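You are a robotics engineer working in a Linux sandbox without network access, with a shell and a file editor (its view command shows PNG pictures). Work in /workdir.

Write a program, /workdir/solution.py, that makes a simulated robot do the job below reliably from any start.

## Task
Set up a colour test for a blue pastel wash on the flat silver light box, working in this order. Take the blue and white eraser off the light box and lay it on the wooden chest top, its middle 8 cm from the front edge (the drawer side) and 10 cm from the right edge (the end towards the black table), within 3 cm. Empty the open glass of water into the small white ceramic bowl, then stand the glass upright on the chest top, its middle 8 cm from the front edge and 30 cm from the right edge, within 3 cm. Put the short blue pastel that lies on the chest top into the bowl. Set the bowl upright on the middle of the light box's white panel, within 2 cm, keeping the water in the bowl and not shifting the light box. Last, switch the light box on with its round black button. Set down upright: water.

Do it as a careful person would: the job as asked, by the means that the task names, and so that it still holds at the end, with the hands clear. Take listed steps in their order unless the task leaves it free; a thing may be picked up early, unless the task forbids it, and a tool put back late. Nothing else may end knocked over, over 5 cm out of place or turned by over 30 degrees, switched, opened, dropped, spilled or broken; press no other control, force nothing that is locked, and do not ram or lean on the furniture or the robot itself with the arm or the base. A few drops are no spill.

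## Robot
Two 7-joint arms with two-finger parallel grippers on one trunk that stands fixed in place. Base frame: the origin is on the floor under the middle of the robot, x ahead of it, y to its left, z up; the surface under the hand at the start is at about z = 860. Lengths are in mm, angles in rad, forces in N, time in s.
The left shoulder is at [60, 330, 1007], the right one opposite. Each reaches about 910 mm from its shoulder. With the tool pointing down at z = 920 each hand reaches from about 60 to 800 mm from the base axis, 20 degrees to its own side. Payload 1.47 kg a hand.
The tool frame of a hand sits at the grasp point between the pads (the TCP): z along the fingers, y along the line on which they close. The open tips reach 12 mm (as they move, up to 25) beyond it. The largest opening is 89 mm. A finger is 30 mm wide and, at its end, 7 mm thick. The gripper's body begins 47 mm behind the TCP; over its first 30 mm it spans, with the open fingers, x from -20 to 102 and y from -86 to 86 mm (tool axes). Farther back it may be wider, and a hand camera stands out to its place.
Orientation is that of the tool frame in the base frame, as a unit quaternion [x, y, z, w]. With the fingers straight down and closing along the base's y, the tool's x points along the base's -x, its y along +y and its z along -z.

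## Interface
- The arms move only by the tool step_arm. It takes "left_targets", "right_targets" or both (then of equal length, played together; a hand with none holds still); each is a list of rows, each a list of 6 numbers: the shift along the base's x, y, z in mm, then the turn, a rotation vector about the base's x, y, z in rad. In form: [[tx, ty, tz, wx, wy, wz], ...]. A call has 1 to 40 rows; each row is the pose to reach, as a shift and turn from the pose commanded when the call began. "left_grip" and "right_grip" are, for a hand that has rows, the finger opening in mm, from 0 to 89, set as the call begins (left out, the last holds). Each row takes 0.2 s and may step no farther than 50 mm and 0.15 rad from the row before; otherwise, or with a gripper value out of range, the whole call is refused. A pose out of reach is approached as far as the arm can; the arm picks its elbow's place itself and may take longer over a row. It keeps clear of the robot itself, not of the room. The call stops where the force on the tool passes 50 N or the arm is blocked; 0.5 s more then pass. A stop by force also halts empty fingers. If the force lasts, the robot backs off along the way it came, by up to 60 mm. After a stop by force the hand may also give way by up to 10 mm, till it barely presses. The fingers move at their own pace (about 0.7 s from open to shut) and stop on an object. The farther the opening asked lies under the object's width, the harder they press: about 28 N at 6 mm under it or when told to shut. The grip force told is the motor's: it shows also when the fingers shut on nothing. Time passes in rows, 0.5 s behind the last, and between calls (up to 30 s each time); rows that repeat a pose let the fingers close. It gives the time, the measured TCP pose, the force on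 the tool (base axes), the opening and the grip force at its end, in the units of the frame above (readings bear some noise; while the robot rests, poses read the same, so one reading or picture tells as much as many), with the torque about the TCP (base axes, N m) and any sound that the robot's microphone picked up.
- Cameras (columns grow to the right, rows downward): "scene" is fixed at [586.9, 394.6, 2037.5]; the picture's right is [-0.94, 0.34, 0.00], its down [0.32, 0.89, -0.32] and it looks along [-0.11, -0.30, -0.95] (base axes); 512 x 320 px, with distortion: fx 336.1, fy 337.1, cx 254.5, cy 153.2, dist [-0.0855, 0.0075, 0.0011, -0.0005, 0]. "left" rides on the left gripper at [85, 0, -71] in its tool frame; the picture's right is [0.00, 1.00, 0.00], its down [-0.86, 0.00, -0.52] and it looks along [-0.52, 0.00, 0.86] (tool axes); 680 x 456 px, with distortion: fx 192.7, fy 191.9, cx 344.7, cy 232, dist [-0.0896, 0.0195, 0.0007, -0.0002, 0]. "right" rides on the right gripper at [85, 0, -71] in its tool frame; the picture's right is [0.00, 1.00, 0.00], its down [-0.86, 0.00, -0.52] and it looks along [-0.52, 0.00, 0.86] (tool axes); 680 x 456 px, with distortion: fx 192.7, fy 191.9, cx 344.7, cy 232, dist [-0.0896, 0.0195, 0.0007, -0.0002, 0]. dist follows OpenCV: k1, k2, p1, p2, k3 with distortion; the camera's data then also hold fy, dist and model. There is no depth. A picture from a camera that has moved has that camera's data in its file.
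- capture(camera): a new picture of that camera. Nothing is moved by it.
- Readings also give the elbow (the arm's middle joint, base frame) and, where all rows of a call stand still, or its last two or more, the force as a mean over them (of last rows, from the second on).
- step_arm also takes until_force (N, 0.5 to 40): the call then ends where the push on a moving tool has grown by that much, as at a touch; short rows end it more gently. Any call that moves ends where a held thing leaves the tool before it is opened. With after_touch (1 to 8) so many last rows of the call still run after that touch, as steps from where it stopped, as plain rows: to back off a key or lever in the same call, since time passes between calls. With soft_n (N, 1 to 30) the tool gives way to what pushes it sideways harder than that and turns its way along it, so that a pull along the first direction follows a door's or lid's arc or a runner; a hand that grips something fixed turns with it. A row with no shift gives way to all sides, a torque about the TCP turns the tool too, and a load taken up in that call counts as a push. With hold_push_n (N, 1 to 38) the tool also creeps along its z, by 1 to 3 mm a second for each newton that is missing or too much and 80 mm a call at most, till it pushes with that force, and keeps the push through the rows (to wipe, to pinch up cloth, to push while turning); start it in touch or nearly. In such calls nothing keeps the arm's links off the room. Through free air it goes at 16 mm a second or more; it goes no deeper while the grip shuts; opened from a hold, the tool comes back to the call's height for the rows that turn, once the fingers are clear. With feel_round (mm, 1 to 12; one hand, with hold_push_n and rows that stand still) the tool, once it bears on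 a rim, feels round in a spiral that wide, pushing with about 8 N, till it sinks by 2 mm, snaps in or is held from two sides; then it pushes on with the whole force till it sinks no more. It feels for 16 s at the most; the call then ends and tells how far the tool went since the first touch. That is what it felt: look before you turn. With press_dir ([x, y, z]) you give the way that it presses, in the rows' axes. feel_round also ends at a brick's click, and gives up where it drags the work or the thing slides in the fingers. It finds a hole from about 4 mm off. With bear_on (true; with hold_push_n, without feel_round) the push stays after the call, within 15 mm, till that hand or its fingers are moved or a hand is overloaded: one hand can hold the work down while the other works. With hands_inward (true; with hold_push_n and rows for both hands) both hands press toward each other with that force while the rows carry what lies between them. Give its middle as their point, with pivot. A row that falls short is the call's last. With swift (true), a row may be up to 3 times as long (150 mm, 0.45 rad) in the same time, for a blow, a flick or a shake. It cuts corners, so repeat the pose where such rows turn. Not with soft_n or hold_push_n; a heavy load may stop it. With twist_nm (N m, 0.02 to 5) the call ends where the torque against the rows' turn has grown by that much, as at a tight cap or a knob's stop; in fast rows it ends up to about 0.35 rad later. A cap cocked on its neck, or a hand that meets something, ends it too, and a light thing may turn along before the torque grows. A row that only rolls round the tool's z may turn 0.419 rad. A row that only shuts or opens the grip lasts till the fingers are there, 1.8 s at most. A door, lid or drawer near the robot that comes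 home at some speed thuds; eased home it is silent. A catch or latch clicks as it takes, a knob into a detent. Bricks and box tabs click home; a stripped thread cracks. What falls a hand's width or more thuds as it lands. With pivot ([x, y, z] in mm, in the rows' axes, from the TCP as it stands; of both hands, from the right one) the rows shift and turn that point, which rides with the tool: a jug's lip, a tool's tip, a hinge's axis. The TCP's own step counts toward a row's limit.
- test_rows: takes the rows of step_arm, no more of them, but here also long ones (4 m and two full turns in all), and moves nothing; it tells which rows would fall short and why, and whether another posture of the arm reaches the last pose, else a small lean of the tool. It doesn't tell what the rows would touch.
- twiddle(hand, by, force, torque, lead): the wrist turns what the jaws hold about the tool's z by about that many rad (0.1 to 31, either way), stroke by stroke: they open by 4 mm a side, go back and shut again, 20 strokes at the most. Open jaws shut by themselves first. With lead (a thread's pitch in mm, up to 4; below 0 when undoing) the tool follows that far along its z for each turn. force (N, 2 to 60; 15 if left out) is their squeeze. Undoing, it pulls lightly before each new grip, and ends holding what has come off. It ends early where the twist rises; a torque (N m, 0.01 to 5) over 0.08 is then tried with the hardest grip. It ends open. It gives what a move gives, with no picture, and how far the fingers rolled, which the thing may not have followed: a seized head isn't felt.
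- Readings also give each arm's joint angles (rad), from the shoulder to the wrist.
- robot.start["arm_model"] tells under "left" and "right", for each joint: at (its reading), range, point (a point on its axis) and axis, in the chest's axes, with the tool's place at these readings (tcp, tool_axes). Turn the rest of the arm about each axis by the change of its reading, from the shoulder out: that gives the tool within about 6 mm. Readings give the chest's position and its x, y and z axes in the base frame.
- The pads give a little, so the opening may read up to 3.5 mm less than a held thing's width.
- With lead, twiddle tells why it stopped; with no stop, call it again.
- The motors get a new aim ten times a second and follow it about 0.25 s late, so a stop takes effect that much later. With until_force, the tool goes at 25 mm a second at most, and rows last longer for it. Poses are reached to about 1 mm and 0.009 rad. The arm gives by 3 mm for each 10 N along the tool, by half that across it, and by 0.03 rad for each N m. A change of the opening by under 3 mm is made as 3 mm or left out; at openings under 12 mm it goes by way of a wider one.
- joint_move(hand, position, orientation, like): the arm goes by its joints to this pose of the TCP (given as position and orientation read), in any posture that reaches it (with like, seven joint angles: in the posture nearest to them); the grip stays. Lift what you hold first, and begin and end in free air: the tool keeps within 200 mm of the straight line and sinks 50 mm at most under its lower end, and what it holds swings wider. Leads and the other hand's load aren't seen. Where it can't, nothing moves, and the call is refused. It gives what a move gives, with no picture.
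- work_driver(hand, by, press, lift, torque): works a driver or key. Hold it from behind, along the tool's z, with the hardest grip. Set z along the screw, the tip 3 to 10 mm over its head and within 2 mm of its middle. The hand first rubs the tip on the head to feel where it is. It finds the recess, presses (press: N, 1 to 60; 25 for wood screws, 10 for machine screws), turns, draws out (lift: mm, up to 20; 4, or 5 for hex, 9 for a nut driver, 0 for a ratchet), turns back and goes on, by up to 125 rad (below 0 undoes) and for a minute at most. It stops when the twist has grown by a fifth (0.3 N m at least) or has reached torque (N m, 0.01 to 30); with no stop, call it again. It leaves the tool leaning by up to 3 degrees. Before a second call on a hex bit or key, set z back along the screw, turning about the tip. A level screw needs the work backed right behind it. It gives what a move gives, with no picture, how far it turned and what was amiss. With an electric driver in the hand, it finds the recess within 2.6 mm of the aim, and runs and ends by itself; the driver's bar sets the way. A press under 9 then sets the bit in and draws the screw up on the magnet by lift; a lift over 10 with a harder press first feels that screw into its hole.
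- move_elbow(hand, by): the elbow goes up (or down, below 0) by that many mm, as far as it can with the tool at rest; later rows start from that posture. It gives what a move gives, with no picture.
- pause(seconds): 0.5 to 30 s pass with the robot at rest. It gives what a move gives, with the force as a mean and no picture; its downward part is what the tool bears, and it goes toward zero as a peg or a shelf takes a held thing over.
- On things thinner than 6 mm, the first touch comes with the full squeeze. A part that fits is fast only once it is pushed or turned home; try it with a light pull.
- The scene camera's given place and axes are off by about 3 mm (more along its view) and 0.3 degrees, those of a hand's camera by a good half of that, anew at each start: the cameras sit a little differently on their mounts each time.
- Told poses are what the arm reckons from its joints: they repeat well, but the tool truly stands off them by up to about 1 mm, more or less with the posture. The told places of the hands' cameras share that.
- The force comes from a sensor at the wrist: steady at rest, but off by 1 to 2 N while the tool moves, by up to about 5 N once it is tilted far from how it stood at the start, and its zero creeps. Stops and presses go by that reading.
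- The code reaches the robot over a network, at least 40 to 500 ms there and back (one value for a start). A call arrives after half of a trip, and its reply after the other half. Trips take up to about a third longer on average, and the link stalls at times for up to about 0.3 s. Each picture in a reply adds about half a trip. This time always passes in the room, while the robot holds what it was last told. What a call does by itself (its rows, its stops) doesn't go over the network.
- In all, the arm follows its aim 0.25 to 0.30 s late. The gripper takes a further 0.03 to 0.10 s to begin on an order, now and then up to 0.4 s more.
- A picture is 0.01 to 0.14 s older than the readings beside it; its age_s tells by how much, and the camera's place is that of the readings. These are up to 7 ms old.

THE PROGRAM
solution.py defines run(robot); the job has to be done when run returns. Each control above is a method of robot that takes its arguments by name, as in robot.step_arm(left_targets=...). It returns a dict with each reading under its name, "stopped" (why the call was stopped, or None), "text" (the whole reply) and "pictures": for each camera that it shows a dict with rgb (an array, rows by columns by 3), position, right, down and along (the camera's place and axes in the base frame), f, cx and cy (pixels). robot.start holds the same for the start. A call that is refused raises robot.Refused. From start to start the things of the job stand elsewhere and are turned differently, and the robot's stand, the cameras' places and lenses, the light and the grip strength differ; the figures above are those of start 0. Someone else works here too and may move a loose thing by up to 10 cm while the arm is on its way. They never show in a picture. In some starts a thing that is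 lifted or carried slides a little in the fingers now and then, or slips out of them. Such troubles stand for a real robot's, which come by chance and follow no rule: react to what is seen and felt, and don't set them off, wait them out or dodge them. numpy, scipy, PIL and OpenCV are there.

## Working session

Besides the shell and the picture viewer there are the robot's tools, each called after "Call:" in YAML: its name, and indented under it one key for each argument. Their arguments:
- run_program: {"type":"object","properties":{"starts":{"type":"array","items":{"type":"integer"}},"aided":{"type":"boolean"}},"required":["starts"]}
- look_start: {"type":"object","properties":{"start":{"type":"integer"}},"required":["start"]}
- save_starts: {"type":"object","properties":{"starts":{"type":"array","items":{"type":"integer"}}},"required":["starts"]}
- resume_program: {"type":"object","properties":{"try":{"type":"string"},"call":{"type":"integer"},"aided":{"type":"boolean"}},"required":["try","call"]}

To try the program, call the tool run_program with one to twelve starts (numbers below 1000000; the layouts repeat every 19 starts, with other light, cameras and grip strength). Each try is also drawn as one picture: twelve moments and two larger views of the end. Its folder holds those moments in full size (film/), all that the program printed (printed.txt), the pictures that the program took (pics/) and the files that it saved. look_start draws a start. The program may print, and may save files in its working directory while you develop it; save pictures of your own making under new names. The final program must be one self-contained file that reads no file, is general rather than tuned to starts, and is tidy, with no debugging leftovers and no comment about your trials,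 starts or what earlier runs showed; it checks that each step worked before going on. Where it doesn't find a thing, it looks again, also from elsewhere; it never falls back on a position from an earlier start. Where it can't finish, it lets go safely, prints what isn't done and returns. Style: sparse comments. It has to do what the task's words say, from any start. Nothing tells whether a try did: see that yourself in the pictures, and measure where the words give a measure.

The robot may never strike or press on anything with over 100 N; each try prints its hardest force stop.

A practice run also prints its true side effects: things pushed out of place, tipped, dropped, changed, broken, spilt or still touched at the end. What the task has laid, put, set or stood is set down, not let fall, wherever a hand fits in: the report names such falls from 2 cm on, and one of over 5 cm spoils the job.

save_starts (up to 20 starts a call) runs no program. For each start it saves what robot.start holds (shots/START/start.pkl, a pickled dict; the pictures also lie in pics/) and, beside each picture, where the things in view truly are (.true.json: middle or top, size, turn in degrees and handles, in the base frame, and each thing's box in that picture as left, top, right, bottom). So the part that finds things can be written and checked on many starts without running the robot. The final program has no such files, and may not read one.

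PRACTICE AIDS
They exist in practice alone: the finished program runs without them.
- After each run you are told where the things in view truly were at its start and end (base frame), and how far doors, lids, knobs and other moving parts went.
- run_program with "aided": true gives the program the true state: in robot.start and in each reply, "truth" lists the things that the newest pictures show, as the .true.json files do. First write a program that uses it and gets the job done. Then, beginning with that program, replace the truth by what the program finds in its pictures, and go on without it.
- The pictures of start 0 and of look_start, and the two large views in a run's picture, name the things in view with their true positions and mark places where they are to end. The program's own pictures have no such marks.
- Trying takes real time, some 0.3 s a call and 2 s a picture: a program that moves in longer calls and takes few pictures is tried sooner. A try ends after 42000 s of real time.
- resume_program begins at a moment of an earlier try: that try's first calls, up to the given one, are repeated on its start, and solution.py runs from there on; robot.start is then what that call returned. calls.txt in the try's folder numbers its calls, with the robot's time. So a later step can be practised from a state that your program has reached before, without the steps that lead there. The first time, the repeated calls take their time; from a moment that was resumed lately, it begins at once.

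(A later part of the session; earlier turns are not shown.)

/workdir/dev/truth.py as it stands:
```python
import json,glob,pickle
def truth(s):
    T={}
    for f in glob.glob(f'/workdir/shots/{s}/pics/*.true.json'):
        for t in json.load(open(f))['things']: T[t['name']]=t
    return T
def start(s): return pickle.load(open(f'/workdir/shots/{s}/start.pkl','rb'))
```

View /workdir/dev/m_scene.png

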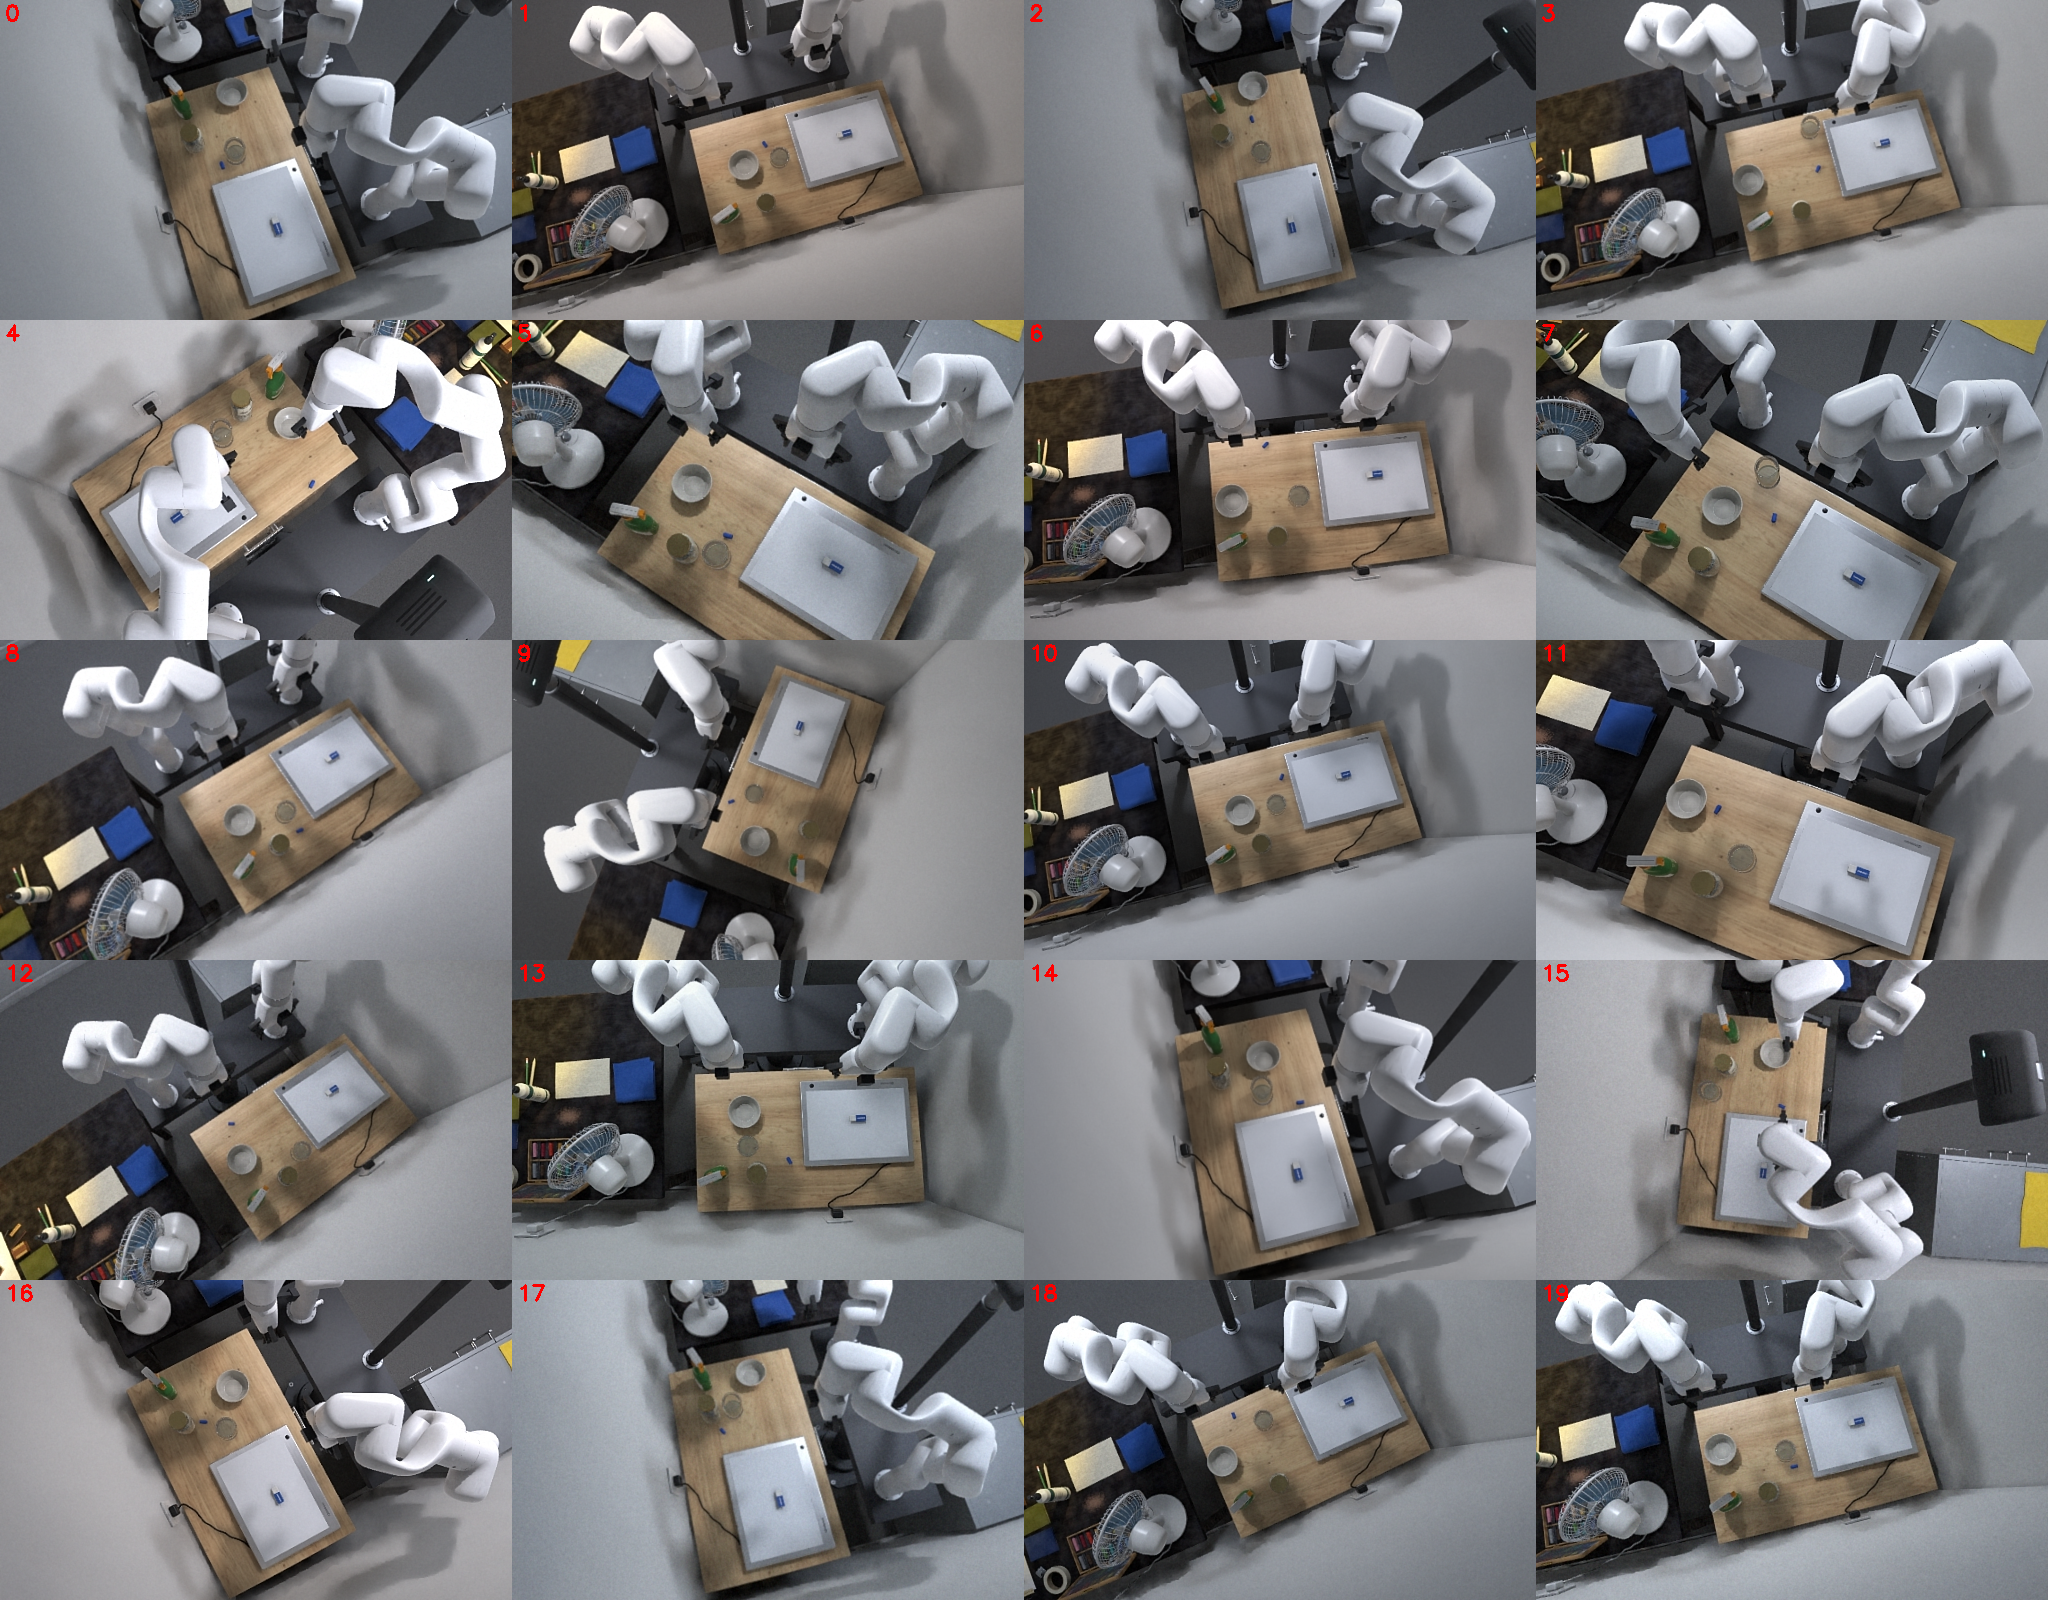

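View /workdir/dev/m_right.png

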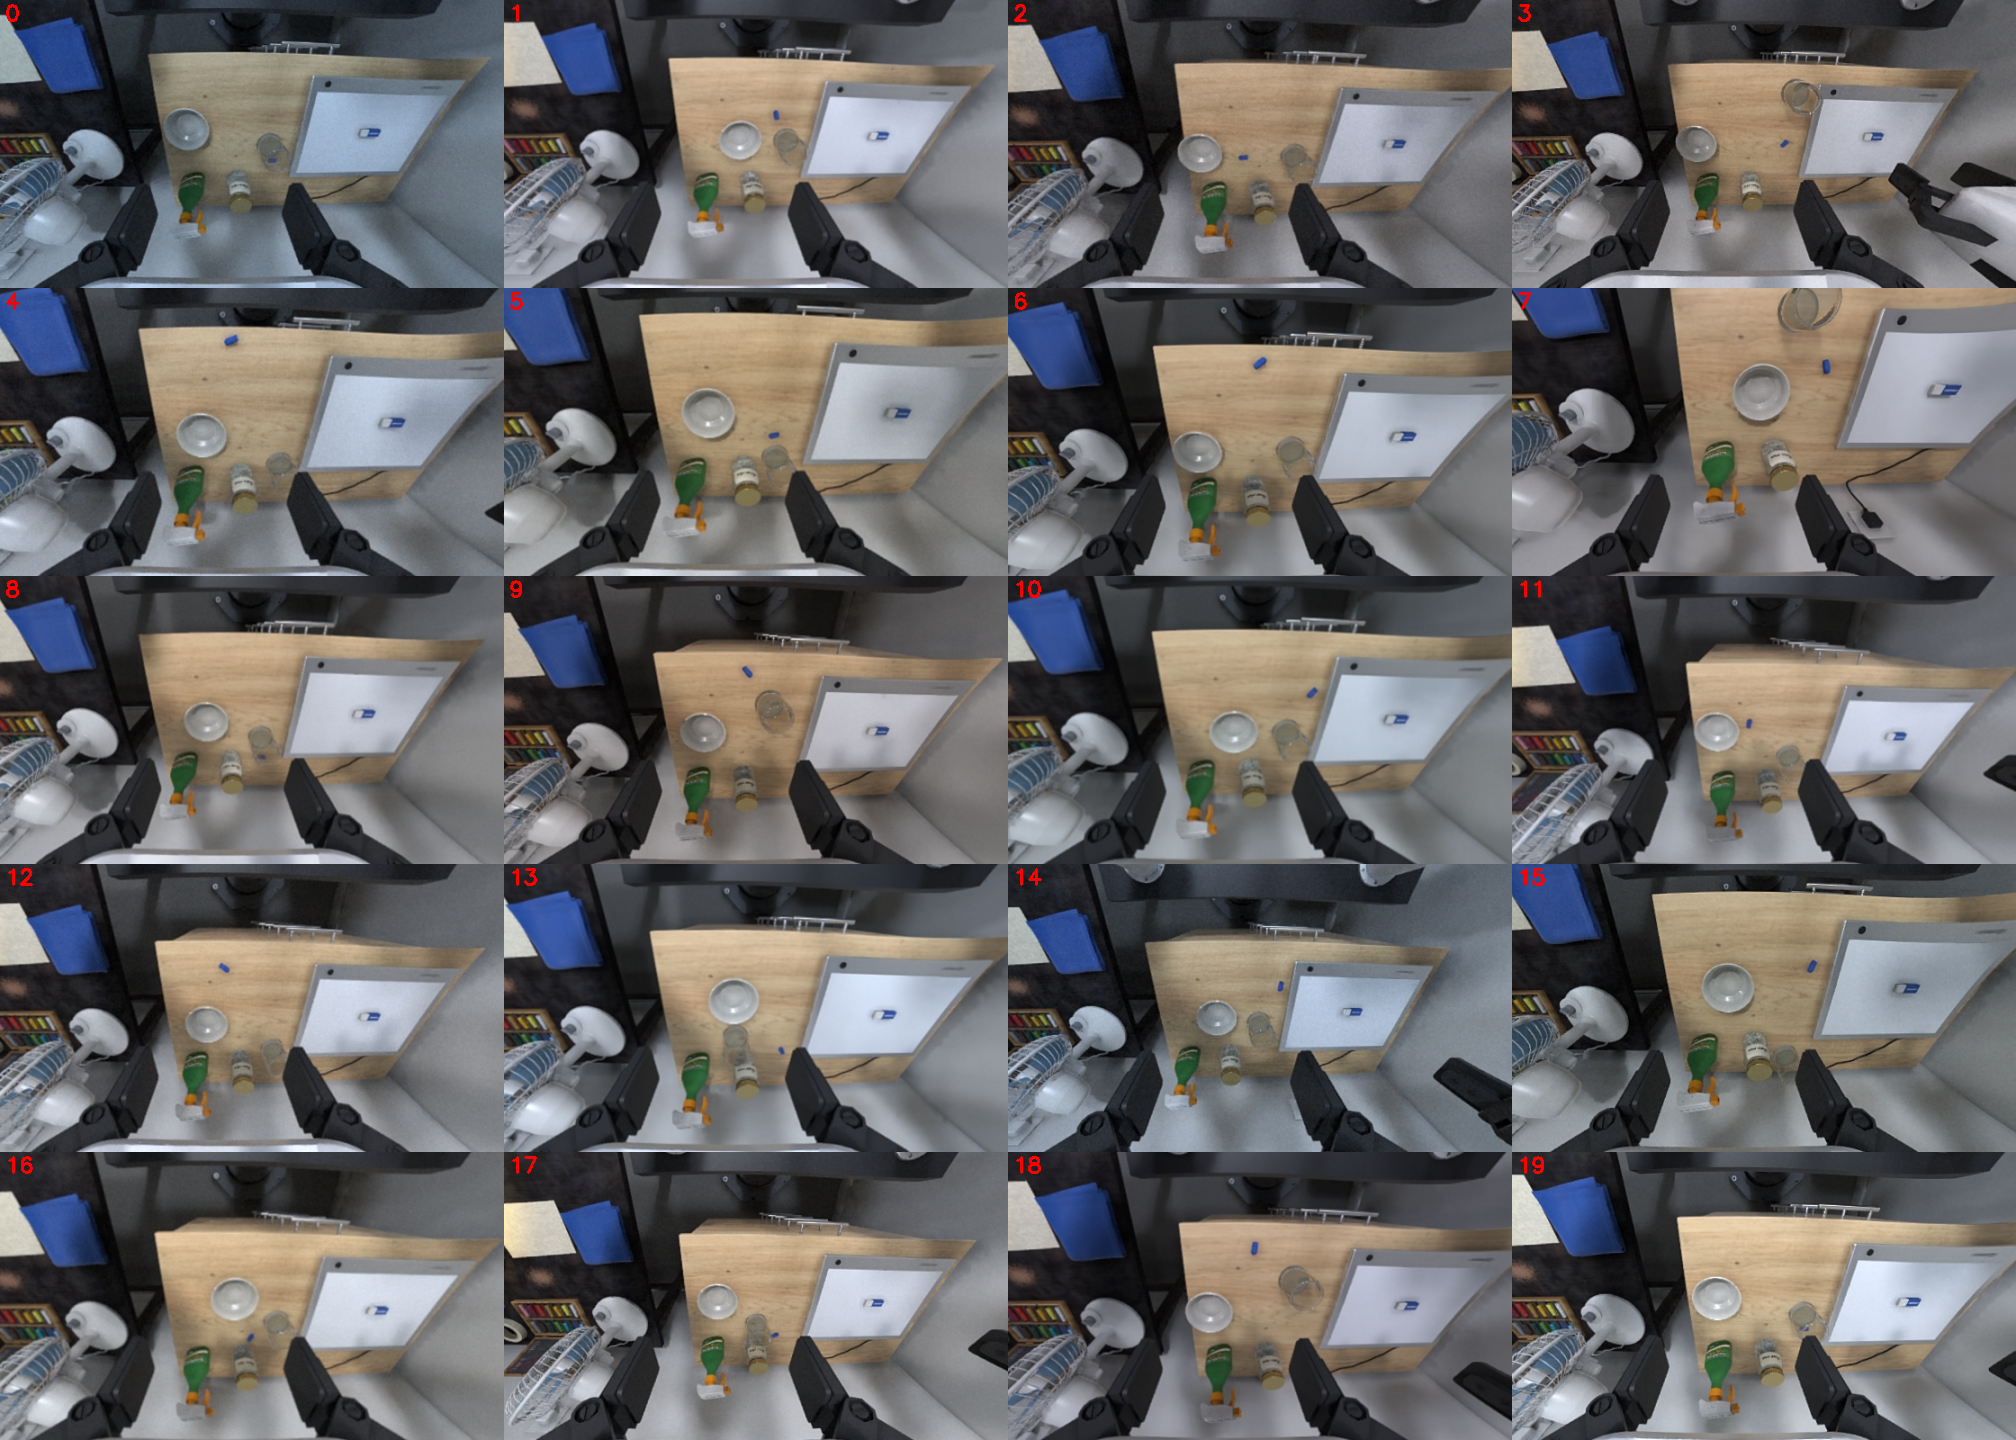

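```bash
cd /workdir/dev; python3 -c "
from truth import *
import numpy as np, cv2
i=start(7)['pictures']['right']['rgb']
cv2.imwrite('a.png',cv2.resize(i,None,fx=2.2,fy=2.2,interpolation=cv2.INTER_CUBIC)[:,:,::-1])
i=start(4)['pictures']['scene']['rgb']
cv2.imwrite('b.png',cv2.resize(i,None,fx=2.5,fy=2.5,interpolation=cv2.INTER_CUBIC)[:,:,::-1])
"
```

```text
(no output)
```

View /workdir/dev/a.png

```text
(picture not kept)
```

View /workdir/dev/b.png

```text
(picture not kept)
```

```bash
cd /workdir; cat > dev/base.py <<'E'
import time, pickle
import numpy as np
from scipy.spatial.transform import Rotation as Rot

def tool(az, lean, roll=0.0):
    """camera outward along az; fingers lean forward by lean"""
    R0 = np.array([[1,0,0],[0,-1,0],[0,0,-1.]])
    return Rot.from_euler('z',az).as_matrix() @ Rot.from_euler('y',-lean).as_matrix() @ R0 @ Rot.from_euler('z',roll).as_matrix()

class H:
    def __init__(s, robot, name):
        s.r, s.n = robot, name
        s.last = robot.start
        s.sync()
    def sync(s):
        s.p = np.array(s.last[s.n+'_position'],float); s.R = Rot.from_quat(s.last[s.n+'_orientation']).as_matrix()
    def rows(s,p,R,step=40,ang=0.13):
        d = np.array(p,float)-s.p; w = Rot.from_matrix(R@s.R.T).as_rotvec()
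        n = max(1,int(np.ceil(max(np.linalg.norm(d)/step,np.linalg.norm(w)/ang))))
        return [[float(v) for v in np.r_[d,w]*(k+1)/n] for k in range(n)]
    def go(s,p=None,R=None,grip=None,step=40,ang=0.13,hold=0,**kw):
        p = s.p if p is None else np.array(p,float); R = s.R if R is None else R
        rows = s.rows(p,R,step,ang); rows += [rows[-1]]*hold
        a = {s.n+'_targets':rows}
        if grip is not None: a[s.n+'_grip']=grip
        t=time.time()
        s.last = r = s.r.step_arm(**a,**kw)
        s.p,s.R = p,R
        e = Rot.from_matrix(Rot.from_quat(r[s.n+'_orientation']).as_matrix()@R.T).as_rotvec()
        print(s.n,'t',r['t'],'cmd',p.round(1),'at',r[s.n+'_position'],'rerr',e.round(3),'F',r[s.n+'_wrist_force'],'M',r[s.n+'_moment'],'w',r[s.n+'_gripper_width'],r[s.n+'_gripper_force'],'q',r[s.n+'_joint angles'],'stop',r['stopped'],'%.1fs'%(time.time()-t))
        if r['stopped']: s.sync()
        return r
shots=[]
def snap(robot,cam,tag=''):
    r=robot.capture(camera=cam); shots.append((tag,cam,dict(r))); return r
def save():
    pickle.dump(shots,open('shots.pkl','wb'))
E
cat dev/base.py > solution.py; cat >> solution.py <<'E'
def run(robot):
    print([a for a in dir(robot) if not a.startswith('_')])
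    L,Rr=H(robot,'left'),H(robot,'right')
    r=L.go([330,330,1240],tool(np.pi/2,0))
    print(r['text']); print(list(r.keys()), list(r['pictures']))
    L.go([330,330,1240],tool(0,0.5))
    Rr.go([360,-200,1240],tool(-np.pi/2,0))
    Rr.go([480,-120,1150],tool(0,0.54))
    r=snap(robot,'right'); print(r['text'], list(r.keys()))
    r=robot.test_rows(right_targets=[[100,0,0,0,0,0],[600,0,0,0,0,0],[0,0,0,0,0,0],[0,0,0,0,0,3.0],[0,0,0,0,0,4.5]])
    print({k:v for k,v in r.items() if k not in('truth',)})
    r=robot.test_rows(right_targets=[[10,0,0,0,0,0]])
    print({k:v for k,v in r.items() if k not in('truth',)})
    Rr.go([420,-236,960],tool(0,0.54)); snap(robot,'right')
    Rr.go([360,-236,960],tool(0,1.0));
    Rr.go([360,-236,890],tool(0,1.0)); snap(robot,'right'); snap(robot,'scene')
    Rr.go([360,-236,1020],tool(0,0.8))
    Rr.go([480,-15,1000],tool(0.4,0.54)); snap(robot,'right')
    Rr.go([440,-34,990],tool(0.4,0.95)); snap(robot,'right')
    Rr.go([440,-34,940],tool(0.4,0.95)); snap(robot,'right'); snap(robot,'scene')
    L.go([440,290,1000],tool(0,0.54)); snap(robot,'left')
    L.go([310,150,1000],tool(0,0.2)); snap(robot,'left')
    L.go([400,250,1150],tool(0,0));
    Rr.go([400,-50,1100],tool(0,0))
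    L.go([400,200,1150],tool(-np.pi/2,1.2)); snap(robot,'left')
    Rr.go([400,-50,1100],tool(np.pi/2,0)); snap(robot,'left')
    Rr.go([400,-50,1100],tool(-np.pi/2+0.01,0)); snap(robot,'left')
    Rr.go(grip=0); snap(robot,'left'); snap(robot,'right')
    save()
E
```

```text
(no output)
```

Call:
run_program:
  starts: [0]
  aided: true

```text
start 0: the program ran to its end; ended at 39 s after 36 calls; force stops 0; side effects: none; picture: runs/002_start0/film.png
truly, at the start (base frame, mm): eraser middle [469.0, 290.0, 888.0], turned -90.0 degrees; chest top top [534.0, 110.0, 860.0], turned -90.0 degrees; water jar middle [520.0, 0.0, 910.0], turned -90.0 degrees; small bowl middle [457.0, -236.0, 883.0], turned 45.0 degrees; cobalt pastel middle [579.0, 19.0, 866.0], turned 90.0 degrees; light box top top [489.0, 290.0, 882.0], turned -90.0 degrees; light box power button middle [340.0, 125.0, 882.0], slid to -0.0 (shut 0.0, open 2.0); light box middle [480.0, 290.0, 871.0], turned -90.0 degrees; plant sprayer trigger middle [640.0, -201.0, 1040.0], turned to -0.0 degrees (shut 0.0, open 20.0); jar lid middle [650.0, -90.0, 984.0], turned -90.0 degrees; plant sprayer middle [650.0, -230.0, 972.0], turned -70.0 degrees; rice jar middle [650.0, -90.0, 924.0], turned -90.0 degrees
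truly, at the end (base frame, mm): eraser middle [469.0, 290.0, 888.0], turned -90.0 degrees; chest top top [534.0, 110.0, 860.0], turned -90.0 degrees; water jar middle [520.0, 0.0, 910.0], turned -90.0 degrees; small bowl middle [457.0, -236.0, 883.0], turned 45.0 degrees; cobalt pastel middle [579.0, 19.0, 866.0], turned 90.0 degrees; light box top top [489.0, 290.0, 882.0], turned -90.0 degrees; light box power button middle [340.0, 125.0, 882.0], slid to -0.0 (shut 0.0, open 2.0); light box middle [480.0, 290.0, 871.0], turned -90.0 degrees; plant sprayer trigger middle [640.0, -201.0, 1040.0], turned to -0.0 degrees (shut 0.0, open 20.0)
truly, parts that move: light box power button slides from 0 (shut) to 2 (open) mm: -0 at the start, -0 to -0 on the way, -0 at the end; plant sprayer trigger turns from 0 (shut) to 20 (open) degrees: -0 at the start, -0 to -0 on the way, -0 at the end; desk fan vanes turns from 0 (shut) to 180 (open) degrees: 0 at the start, 0 to 0 on the way, 0 at the end; top chest drawer slides from 0 (shut) to 413 (open) mm: 0 at the start, 0 to 0 on the way, 0 at the end
1.4, -315.0, 1141.7] rerr [ 0.794  0.415 -1.355] F [0.2, -0.2, 0.2] M [0.04, 0.07, -0.01] w 88.7 0.0 q [2.468, -1.532, -0.127, 2.18, -0.614, 2.632, -2.773] stop None 1.2s
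right t 16.9 cmd [ 480.  -15. 1000.] at [338.5, -133.9, 1124.1] rerr [ 0.282  0.521 -1.577] F [0.0, -0.4, -0.1] M [0.06, 0.01, 0.0] w 88.7 0.1 q [3.06, -1.606, -0.379, 1.848, -1.138, 2.714, -3.06] stop None 1.6s
right t 18.5 cmd [440. -34. 990.] at [298.4, -153.3, 1114.5] rerr [ 0.83   0.744 -1.261] F [0.2, -0.5, -0.1] M [0.09, 0.05, 0.0] w 88.7 0.1 q [2.955, -1.667, -0.278, 2.313, -1.21, 2.63, -3.06] stop None 1.2s
right t 19.6 cmd [440. -34. 940.] at [298.8, -153.1, 1064.0] rerr [ 0.828  0.748 -1.262] F [0.4, -0.5, 0.0] M [0.07, 0.07, 0.01] w 88.7 0.1 q [2.937, -1.834, -0.314, 2.473, -1.257, 2.632, -3.061] stop None 1.0s
left t 21.3 cmd [ 440.  290. 1000.] at [390.5, 296.9, 1111.1] rerr [-0.467  0.39   1.628] F [0.0, -0.1, 0.0] M [0.02, -0.01, 0.0] w 88.7 0.1 q [2.564, -1.663, -0.358, 1.885, -1.098, 2.728, -3.061] stop None 1.3s
left t 23.1 cmd [ 310.  150. 1000.] at [260.4, 157.3, 1111.8] rerr [0.098 0.385 1.687] F [-0.1, 0.3, 0.2] M [-0.05, -0.02, 0.01] w 88.7 0.0 q [2.693, -1.562, -0.613, 1.955, -0.641, 2.325, -2.553] stop None 1.5s
left t 25.6 cmd [ 400.  250. 1150.] at [350.9, 257.2, 1261.9] rerr [0.433 0.396 1.637] F [0.0, 0.0, -0.3] M [-0.02, 0.01, 0.0] w 88.7 0.0 q [2.608, -0.991, -0.81, 0.946, -0.454, 2.712, -3.042] stop None 2.0s
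right t 28.0 cmd [ 400.  -50. 1100.] at [258.6, -169.8, 1225.0] rerr [-0.409  0.366 -1.595] F [-0.2, 0.2, -0.1] M [-0.06, -0.05, 0.06] w 88.7 0.0 q [2.798, -1.307, -0.576, 1.496, -0.408, 2.431, -2.515] stop None 2.1s
left t 28.8 cmd [ 400.  200. 1150.] at [350.9, 256.4, 1261.3] rerr [-0.524 -1.552 -2.29 ] F [0.0, 0.3, 0.0] M [-0.04, -0.01, 0.02] w 88.7 0.1 q [2.611, -1.005, -0.77, 0.967, -0.492, 2.709, -3.081] stop None 0.8s
right t 31.0 cmd [ 400.  -50. 1100.] at [258.6, -169.1, 1224.3] rerr [-0.596 -0.255 -2.437] F [0.2, 0.4, -0.3] M [-0.1, 0.04, 0.05] w 88.7 0.0 q [3.058, -1.229, -0.627, 1.328, -0.349, 2.704, -2.941] stop None 1.8s
right t 36.8 cmd [ 400.  -50. 1100.] at [258.4, -169.9, 1224.6] rerr [ 0.587  0.261 -2.438] F [0.1, -0.6, 0.1] M [0.08, 0.05, 0.03] w 88.7 0.1 q [1.63, -1.121, -0.26, 2.155, -0.557, 1.67, -0.927] stop None 4.7s
right t 38.4 cmd [ 400.  -50. 1100.] at [258.5, -169.1, 1224.1] rerr [ 0.593  0.263 -2.442] F [0.2, -0.7, 0.0] M [0.1, 0.05, 0.03] w 0.0 21.8 q [1.627, -1.122, -0.258, 2.159, -0.557, 1.665, -0.923] stop None 1.4s
```

```bash
cd /workdir; ls -R runs | head -80; cat runs/002_start0/printed.txt | cut -c1-900 | head -70; cat runs/002_start0/calls.txt | cut -c1-200 | head
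```

```text
runs:
002_start0

runs/002_start0:
calls.txt
film
film.png
pics
printed.txt
shots.pkl
solution.py

runs/002_start0/film:
00_0s.png
01_7s.png
02_13s.png
03_13s.png
04_13s.png
05_18s.png
06_20s.png
07_26s.png
08_31s.png
09_31s.png
10_37s.png
11_39s.png

runs/002_start0/pics:
000_left.json
000_left.png
000_right.json
000_right.png
000_scene.json
000_scene.png
006_right.json
006_right.png
010_right.json
010_right.png
014_right.json
014_right.png
015_scene.json
015_scene.png
018_right.json
018_right.png
021_right.json
021_right.png
023_right.json
023_right.png
024_scene.json
024_scene.png
026_left.json
026_left.png
028_left.json
028_left.png
033_left.json
033_left.png
036_left.json
036_left.png
039_left.json
039_left.png
041_left.json
041_left.png
042_right.json
042_right.png
['Refused', 'start']
left t 3.2 cmd [ 330.  330. 1240.] at [331.9, 318.8, 1240.3] rerr [-0.    -0.003  0.108] F [-0.2, -0.2, -0.1] M [0.02, -0.03, 0.0] w 88.7 0.0 q [2.452, -1.23, -0.318, 1.497, -0.84, 2.733, -3.06] stop None 2.1s
t: 3.2
left_position: [331.9, 318.8, 1240.3]
left_orientation: [0.668, 0.744, 0.001, 0.001]
left_wrist_force: [-0.2, -0.2, -0.1]
left_moment: [0.02, -0.03, 0.0]
left_gripper_width: 88.7
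left_gripper_force: 0.0
left_joint angles: [2.452, -1.23, -0.318, 1.497, -0.84, 2.733, -3.06]
left_elbow: [271.0, 482.0, 1152.1]
left hand out of reach, approached as far as the arm can: row 13 (row 13: the arm would meet the robot's body; short by 11.0 mm and 0.105 rad)
right_position: [362.8, -148.1, 1255.0]
right_orientation: [0.0, 1.0, 0.0, 0.001]
right_wrist_force: [0.0, 0.0, -0.1]
right_moment: [0.0, 0.01, 0.0]
right_gripper_width: 88.7
right_gripper_force: 0.0
right_joint angles: [1.007, -0.241, -0.353, 1.417, -0.089, 1.95, -2.51]
right_elbow: [62.8, -357.9, 1303.1]
left joints allow a turn about the tool's z of: [0.0, -6.283]
chest position: [0.1, 0.1, 1007.0]
chest axes: [[1.0, -0.0001, 0.0], [0.0001, 1.0, 0.0], [0.0, 0.0, 1.0]]
['stopped', 'text', 't', 'left_position', 'left_orientation', 'left_wrist_force', 'left_moment', 'left_gripper_width', 'left_gripper_force', 'left_joint angles', 'left_elbow', 'left hand out of reach, approached as far as the arm can', 'right_position', 'right_orientation', 'right_wrist_force', 'right_moment', 'right_gripper_width', 'right_gripper_force', 'right_joint angles', 'right_elbow', "left joints allow a turn about the tool's z of", 'chest position', 'chest axes', 'truth', 'pictures'] []
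left t 4.1 cmd [ 330.  330. 1240.] at [331.9, 318.7, 1240.3] rerr [-0.42   0.372  1.637] F [0.0, -0.2, 0.0] M [0.03, -0.01, 0.0] w 88.7 0.2 q [2.45, -1.229, -0.319, 1.497, -0.84, 2.731, -3.06] stop None 0.5s
right t 7.3 cmd [ 360. -200. 1240.] at [361.1, -199.8, 1239.3] rerr [ 0.001  0.001 -0.003] F [-0.3, -0.2, 0.2] M [0.02, -0.05, -0.01] w 88.7 0.2 q [2.819, -1.196, -0.407, 1.391, -1.056, 2.704, -3.058] stop None 1.9s
right t 8.2 cmd [ 480. -120. 1150.] at [361.9, -199.1, 1239.4] rerr [ 0.419  0.425 -1.515] F [0.0, 0.0, -0.2] M [0.0, -0.01, -0.01] w 88.7 0.0 q [2.85, -1.203, -0.389, 1.381, -1.077, 2.73, -3.061] stop None 0.7s
taken ['stopped', 'text', 'taken', 'truth', 'pictures']
{'stopped': None, 'text': "right hand would fall short: row 1, 2, 3, 4, 5 (row 1: the arm would meet the robot's body; short by 100.0 mm and 0.0 rad; another posture of the arm reaches the last pose)", 'right hand would fall short': "row 1, 2, 3, 4, 5 (row 1: the arm would meet the robot's body; short by 100.0 mm and 0.0 rad; another posture of the arm reaches the last pose)", 'pictures': {}}
{'stopped': None, 'text': "right hand would fall short: row 1 (row 1: the arm would meet the robot's body; short by 10.0 mm and 0.0 rad; another posture of the arm reaches the last pose)", 'right hand would fall short': "row 1 (row 1: the arm would meet the robot's body; short by 10.0 mm and 0.0 rad; another posture of the arm reaches the last pose)", 'pictures': {}}
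right t 10.3 cmd [ 420. -236.  960.] at [300.5, -315.6, 1048.7] rerr [ 0.422  0.423 -1.515] F [0.1, 0.1, 0.1] M [-0.03, 0.01, 0.0] w 88.7 0.0 q [2.534, -1.904, -0.29, 2.234, -0.742, 2.728, -2.791] stop None 1.1s
right t 12.0 cmd [ 360. -236.  960.] at [241.0, -315.1, 1049.6] rerr [ 1.05   0.417 -1.171] F [0.1, -0.3, -0.5] M [0.05, 0.05, -0.02] w 88.7 0.1 q [2.508, -1.817, -0.044, 2.602, -0.684, 2.655, -2.761] stop None 1.0s
right t 13.0 cmd [ 360. -236.  890.] at [240.8, -315.2, 1011.1] rerr [ 1.05   0.417 -1.171] F [0.2, -0.5, 0.0] M [0.08, 0.07, 0.01] w 88.7 0.0 q [2.524, -1.958, -0.044, 2.724, -0.698, 2.679, -2.761] stop None 0.7s
right t 14.9 cmd [ 360. -236. 1020.] at [241.4, -315.0, 1141.7] rerr [ 0.794  0.415 -1.355] F [0.2, -0.2, 0.2] M [0.04, 0.07, -0.01] w 88.7 0.0 q [2.468, -1.532, -0.127, 2.18, -0.614, 2.632, -2.773] stop None 1.2s
right t 16.9 cmd [ 480.  -15. 1000.] at [338.5, -133.9, 1124.1] rerr [ 0.282  0.521 -1.577] F [0.0, -0.4, -0.1] M [0.06, 0.01, 0.0] w 88.7 0.1 q [3.06, -1.606, -0.379, 1.848, -1.138, 2.714, -3.06] stop None 1.6s
right t 18.5 cmd [440. -34. 990.] at [298.4, -153.3, 1114.5] rerr [ 0.83   0.744 -1.261] F [0.2, -0.5, -0.1] M [0.09, 0.05, 0.0] w 88.7 0.1 q [2.955, -1.667, -0.278, 2.313, -1.21, 2.63, -3.06] stop None 1.2s
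right t 19.6 cmd [440. -34. 940.] at [298.8, -153.1, 1064.0] rerr [ 0.828  0.748 -1.262] F [0.4, -0.5, 0.0] M [0.07, 0.07, 0.01] w 88.7 0.1 q [2.937, -1.834, -0.314, 2.473, -1.257, 2.632, -3.061] stop None 1.0s
left t 21.3 cmd [ 440.  290. 1000.] at [390.5, 296.9, 1111.1] rerr [-0.467  0.39   1.628] F [0.0, -0.1, 0.0] M [0.02, -0.01, 0.0] w 88.7 0.1 q [2.564, -1.663, -0.358, 1.885, -1.098, 2.728, -3.061] stop None 1.3s
left t 23.1 cmd [ 310.  150. 1000.] at [260.4, 157.3, 1111.8] rerr [0.098 0.385 1.687] F [-0.1, 0.3, 0.2] M [-0.05, -0.02, 0.01] w 88.7 0.0 q [2.693, -1.562, -0.613, 1.955, -0.641, 2.325, -2.553] stop None 1.5s
left t 25.6 cmd [ 400.  250. 1150.] at [350.9, 257.2, 1261.9] rerr [0.433 0.396 1.637] F [0.0, 0.0, -0.3] M [-0.02, 0.01, 0.0] w 88.7 0.0 q [2.608, -0.991, -0.81, 0.946, -0.454, 2.712, -3.042] stop None 2.0s
right t 28.0 cmd [ 400.  -50. 1100.] at [258.6, -169.8, 1225.0] rerr [-0.409  0.366 -1.595] F [-0.2, 0.2, -0.1] M [-0.06, -0.05, 0.06] w 88.7 0.0 q [2.798, -1.307, -0.576, 1.496, -0.408, 2.431, -2.515] stop None 2.1s
left t 28.8 cmd [ 400.  200. 1150.] at [350.9, 256.4, 1261.3] rerr [-0.524 -1.552 -2.29 ] F [0.0, 0.3, 0.0] M [-0.04, -0.01, 0.02] w 88.7 0.1 q [2.611, -1.005, -0.77, 0.967, -0.492, 2.709, -3.081] stop None 0.8s
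right t 31.0 cmd [ 400.  -50. 1100.] at [258.6, -169.1, 1224.3] rerr [-0.596 -0.255 -2.437] F [0.2, 0.4, -0.3] M [-0.1, 0.04, 0.05] w 88.7 0.0 q [3.058, -1.229, -0.627, 1.328, -0.349, 2.704, -2.941] stop None 1.8s
right t 36.8 cmd [ 400.  -50. 1100.] at [258.4, -169.9, 1224.6] rerr [ 0.587  0.261 -2.438] F [0.1, -0.6, 0.1] M [0.08, 0.05, 0.03] w 88.7 0.1 q [1.63, -1.121, -0.26, 2.155, -0.557, 1.67, -0.927] stop None 4.7s
right t 38.4 cmd [ 400.  -50. 1100.] at [258.5, -169.1, 1224.1] rerr [ 0.593  0.263 -2.442] F [0.2, -0.7, 0.0] M [0.1, 0.05, 0.03] w 0.0 21.8 q [1.627, -1.122, -0.258, 2.159, -0.557, 1.665, -0.923] stop None 1.4s
1 3.2 s step_arm
2 4.1 s step_arm
3 7.3 s step_arm
4 8.2 s step_arm
5 8.2 s capture
6 8.4 s test_rows
7 8.4 s test_rows
8 10.3 s step_arm
9 10.4 s capture
10 12.0 s step_arm
```

View /workdir/runs/002_start0/film.png

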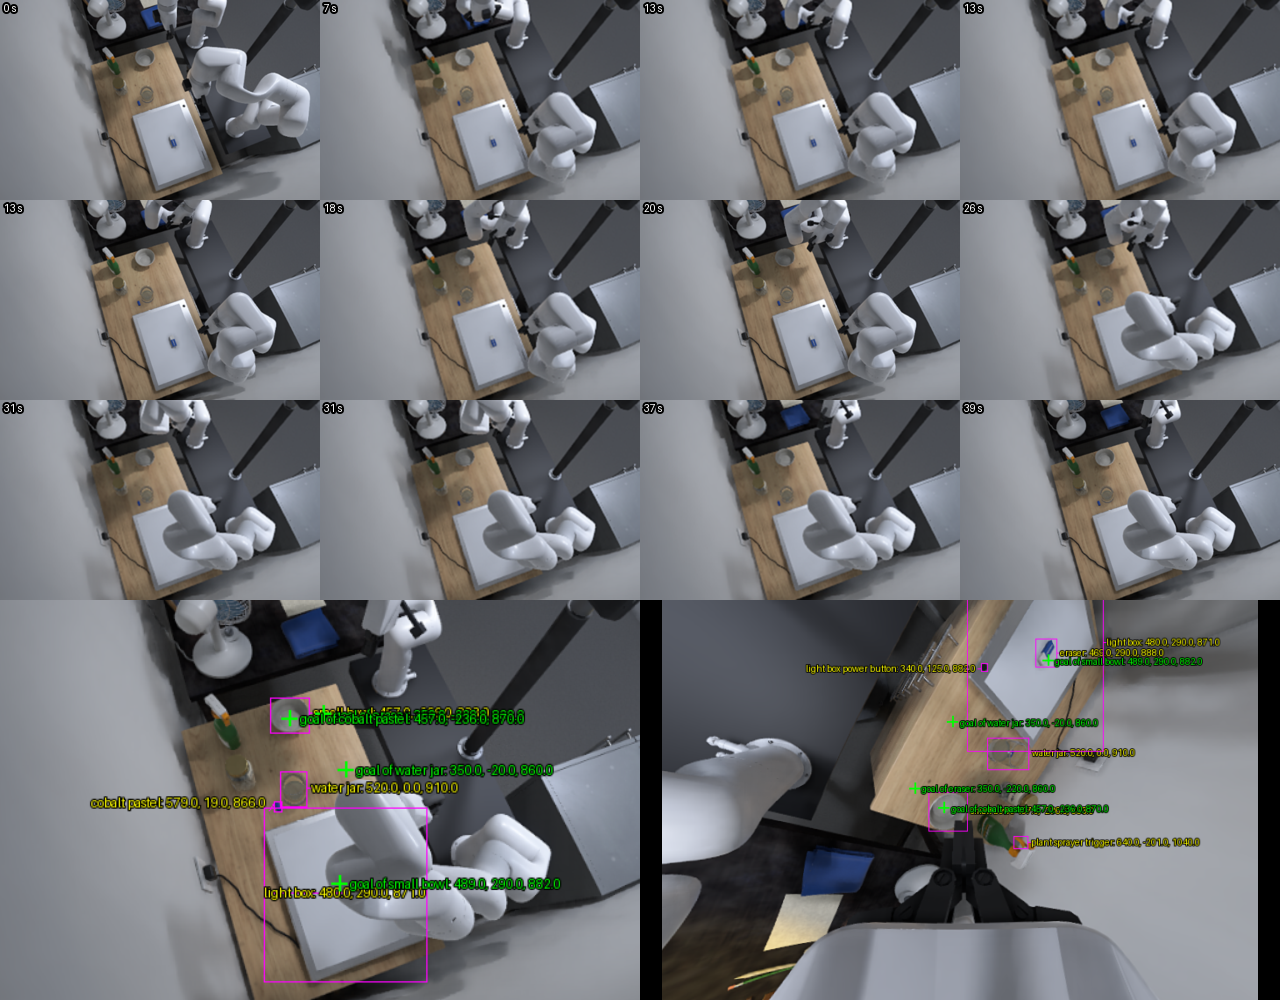

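```bash
cd /workdir; sed -i "s/        if r\['stopped'\]: s.sync()/        ex={k:v for k,v in r.items() if 'reach' in k or 'sound' in k or 'heard' in k}\n        if ex: print('   ',ex)\n        if r['stopped'] or any('reach' in k for k in r): s.sync()/" dev/base.py
cat dev/base.py > solution.py; cat >> solution.py <<'E'
def run(robot):
    L,Rr=H(robot,'left'),H(robot,'right')
    r=L.go([360,300,1240],tool(-np.pi/2,0))
    L.go([400,330,1240],tool(0,0.3))
    Rr.go([360,-200,1240],tool(np.pi/2,0))
    Rr.go([480,-120,1150],tool(0,0.54))
    r=snap(robot,'right'); print(r['text'], list(r.keys()))
    r=robot.test_rows(right_targets=[[100,0,0,0,0,0],[600,0,0,0,0,0],[0,0,0,0,0,0],[0,0,0,0,0,3.0],[0,0,0,0,0,4.5]])
    print({k:v for k,v in r.items() if k not in('truth',)})
    r=robot.test_rows(right_targets=[[10,0,0,0,0,0]])
    print({k:v for k,v in r.items() if k not in('truth',)})
    Rr.go([420,-236,960],tool(0,0.54)); snap(robot,'right')
    Rr.go([430,-326,1000],tool(1.2,0.6));
    Rr.go([430,-326,900],tool(1.2,0.9)); snap(robot,'right'); snap(robot,'scene')
    Rr.go([400,-236,1020],tool(0.5,0.6))
    Rr.go([480,-15,1000],tool(0.4,0.54)); snap(robot,'right')
    Rr.go([440,-34,990],tool(0.4,0.95)); snap(robot,'right')
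    Rr.go([440,-34,940],tool(0.4,0.95)); snap(robot,'right'); snap(robot,'scene')
    Rr.go([400,-150,1100],tool(0,0))
    L.go([440,290,1000],tool(0,0.54)); snap(robot,'left')
    L.go([340,150,1000],tool(0,0.2)); snap(robot,'left')
    L.go([450,300,1150],tool(0,0));
    L.go([450,170,1050],tool(-np.pi/2,1.4)); snap(robot,'left')
    Rr.go([450,-10,1050],tool(0,0)); snap(robot,'left')
    Rr.go([450,-10,1050],tool(np.pi/2,0)); snap(robot,'left')
    Rr.go([450,-10,1050],tool(0,0));
    Rr.go([450,-10,1050],tool(-np.pi/2,0)); snap(robot,'left')
    Rr.go(grip=45,hold=4); snap(robot,'left'); snap(robot,'right')
    Rr.go(grip=0,hold=4); snap(robot,'left'); snap(robot,'right')
    save()
E
```

```text
(no output)
```

Call:
run_program:
  starts: [0]
  aided: true

```text
start 0: the program ran to its end; ended at 59 s after 42 calls; force stops 0; side effects: none; picture: runs/003_start0/film.png
truly, at the start (base frame, mm): eraser middle [469.0, 290.0, 888.0], turned -90.0 degrees; chest top top [534.0, 110.0, 860.0], turned -90.0 degrees; water jar middle [520.0, 0.0, 910.0], turned -90.0 degrees; small bowl middle [457.0, -236.0, 883.0], turned 45.0 degrees; cobalt pastel middle [579.0, 19.0, 866.0], turned 90.0 degrees; light box top top [489.0, 290.0, 882.0], turned -90.0 degrees; light box power button middle [340.0, 125.0, 882.0], slid to -0.0 (shut 0.0, open 2.0); light box middle [480.0, 290.0, 871.0], turned -90.0 degrees; plant sprayer trigger middle [640.0, -201.0, 1040.0], turned to -0.0 degrees (shut 0.0, open 20.0); jar lid middle [650.0, -90.0, 984.0], turned -90.0 degrees; plant sprayer middle [650.0, -230.0, 972.0], turned -70.0 degrees; rice jar middle [650.0, -90.0, 924.0], turned -90.0 degrees
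truly, at the end (base frame, mm): chest top top [534.0, 110.0, 860.0], turned -90.0 degrees; water jar middle [520.0, 0.0, 910.0], turned -90.0 degrees; small bowl middle [457.0, -236.0, 883.0], turned 45.0 degrees; cobalt pastel middle [579.0, 19.0, 866.0], turned 90.0 degrees; light box top top [489.0, 290.0, 882.0], turned -90.0 degrees; light box power button middle [340.0, 125.0, 882.0], slid to -0.0 (shut 0.0, open 2.0); light box middle [480.0, 290.0, 871.0], turned -90.0 degrees; jar lid middle [650.0, -90.0, 984.0], turned -90.0 degrees; rice jar middle [650.0, -90.0, 924.0], turned -90.0 degrees; plant sprayer trigger middle [640.0, -201.0, 1040.0], turned to -0.0 degrees (shut 0.0, open 20.0); top chest drawer middle [467.0, 110.0, 756.0], slid to 0.0 (shut 0.0, open 413.0); plant sprayer middle [650.0, -230.0, 972.0], turned -70.0 degrees; light box cord middle [734.0, 258.0, 880.0]; light box plug middle [798.0, 170.0, 1000.0], turned -90.0 degrees
truly, parts that move: light box power button slides from 0 (shut) to 2 (open) mm: -0 at the start, -0 to -0 on the way, -0 at the end; plant sprayer trigger turns from 0 (shut) to 20 (open) degrees: -0 at the start, -0 to -0 on the way, -0 at the end; top chest drawer slides from 0 (shut) to 413 (open) mm: 0 at the start, 0 to 0 on the way, 0 at the end; desk fan vanes turns from 0 (shut) to 180 (open) degrees: 0 at the start, 0 to 0 on the way, 0 at the end; desk fan speed dial turns from 0 (shut) to 120 (open) degrees: 0 at the start, 0 to 0 on the way, 0 at the end; second chest drawer slides from 0 (shut) to 413 (open) mm: 0 at the start, 0 to 0 on the way, 0 at the end
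 2.6s
right t 28.3 cmd [440. -34. 940.] at [440.5, -33.7, 939.6] rerr [-0.002  0.    -0.   ] F [0.2, -0.8, -0.4] M [0.12, 0.06, 0.09] w 88.7 0.1 q [-0.817, -0.775, 1.279, 2.691, -0.888, -0.564, 1.421] stop None 1.1s
right t 31.3 cmd [ 400. -150. 1100.] at [399.1, -149.9, 1100.0] rerr [0.002 0.004 0.002] F [0.2, -0.1, -0.3] M [-0.01, 0.03, 0.0] w 88.7 0.1 q [0.74, -0.319, -0.208, 1.976, -0.061, 1.48, 0.546] stop None 2.8s
left t 33.4 cmd [ 440.  290. 1000.] at [439.4, 290.3, 999.8] rerr [-0.001  0.002  0.002] F [0.2, -0.6, -0.4] M [0.08, 0.0, 0.04] w 88.7 0.0 q [0.047, -0.702, 0.08, 2.758, -0.023, 0.55, 0.141] stop None 1.8s
left t 35.3 cmd [ 340.  150. 1000.] at [339.3, 149.4, 999.8] rerr [ 0.002 -0.002  0.002] F [0.2, -0.1, 0.0] M [0.01, 0.02, -0.01] w 88.7 0.0 q [0.216, -0.682, 0.361, 2.553, 0.14, 1.065, 0.464] stop None 1.6s
left t 37.4 cmd [ 450.  300. 1150.] at [449.8, 300.4, 1149.8] rerr [ 0.     0.    -0.002] F [0.0, 0.1, -0.3] M [-0.01, -0.01, 0.0] w 88.7 0.0 q [0.051, -0.258, 0.021, 1.782, 0.005, 1.616, 0.07] stop None 1.8s
left t 41.2 cmd [ 450.  170. 1050.] at [450.6, 170.3, 1049.8] rerr [-0.002 -0.003 -0.003] F [0.8, -1.2, 0.0] M [0.05, 0.02, -0.12] w 88.7 0.1 q [0.895, -0.162, -1.07, 2.353, 1.223, 1.501, -2.267] stop None 3.3s
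right t 43.6 cmd [ 450.  -10. 1050.] at [450.4, -11.1, 1051.1] rerr [-0.002  0.    -0.002] F [0.0, -0.1, 0.1] M [0.02, 0.0, 0.0] w 88.7 0.1 q [0.789, 0.086, -0.108, 1.696, 0.009, 1.36, 0.679] stop None 2.1s
right t 47.8 cmd [ 450.  -10. 1050.] at [449.5, -9.5, 1050.2] rerr [-0.    -0.003 -0.003] F [0.1, 0.0, 0.1] M [-0.01, 0.01, 0.01] w 88.7 0.1 q [0.712, 0.086, -0.024, 1.7, 0.002, 1.354, -0.88] stop None 3.8s
right t 51.2 cmd [ 450.  -10. 1050.] at [449.7, -10.4, 1050.2] rerr [0. 0. 0.] F [0.1, -0.2, -0.2] M [0.02, 0.02, 0.0] w 88.7 0.2 q [0.737, 0.084, -0.052, 1.702, 0.005, 1.354, 0.682] stop None 2.9s
right t 54.4 cmd [ 450.  -10. 1050.] at [449.7, -10.4, 1050.2] rerr [ 0.001 -0.004 -0.   ] F [0.0, -0.1, 0.0] M [0.01, 0.01, 0.01] w 88.7 0.1 q [0.763, 0.082, -0.08, 1.705, 0.007, 1.351, 2.253] stop None 2.9s
right t 56.6 cmd [ 450.  -10. 1050.] at [449.7, -10.3, 1050.3] rerr [ 0.001 -0.004  0.003] F [0.0, -0.1, -0.1] M [0.0, 0.01, 0.0] w 45.2 0.1 q [0.763, 0.082, -0.079, 1.705, 0.007, 1.351, 2.251] stop None 1.7s
right t 58.9 cmd [ 450.  -10. 1050.] at [449.7, -10.3, 1050.2] rerr [ 0.001 -0.004  0.003] F [0.1, 0.0, -0.1] M [-0.01, 0.03, 0.0] w 0.0 20.1 q [0.763, 0.082, -0.079, 1.705, 0.007, 1.351, 2.251] stop None 2.0s
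```

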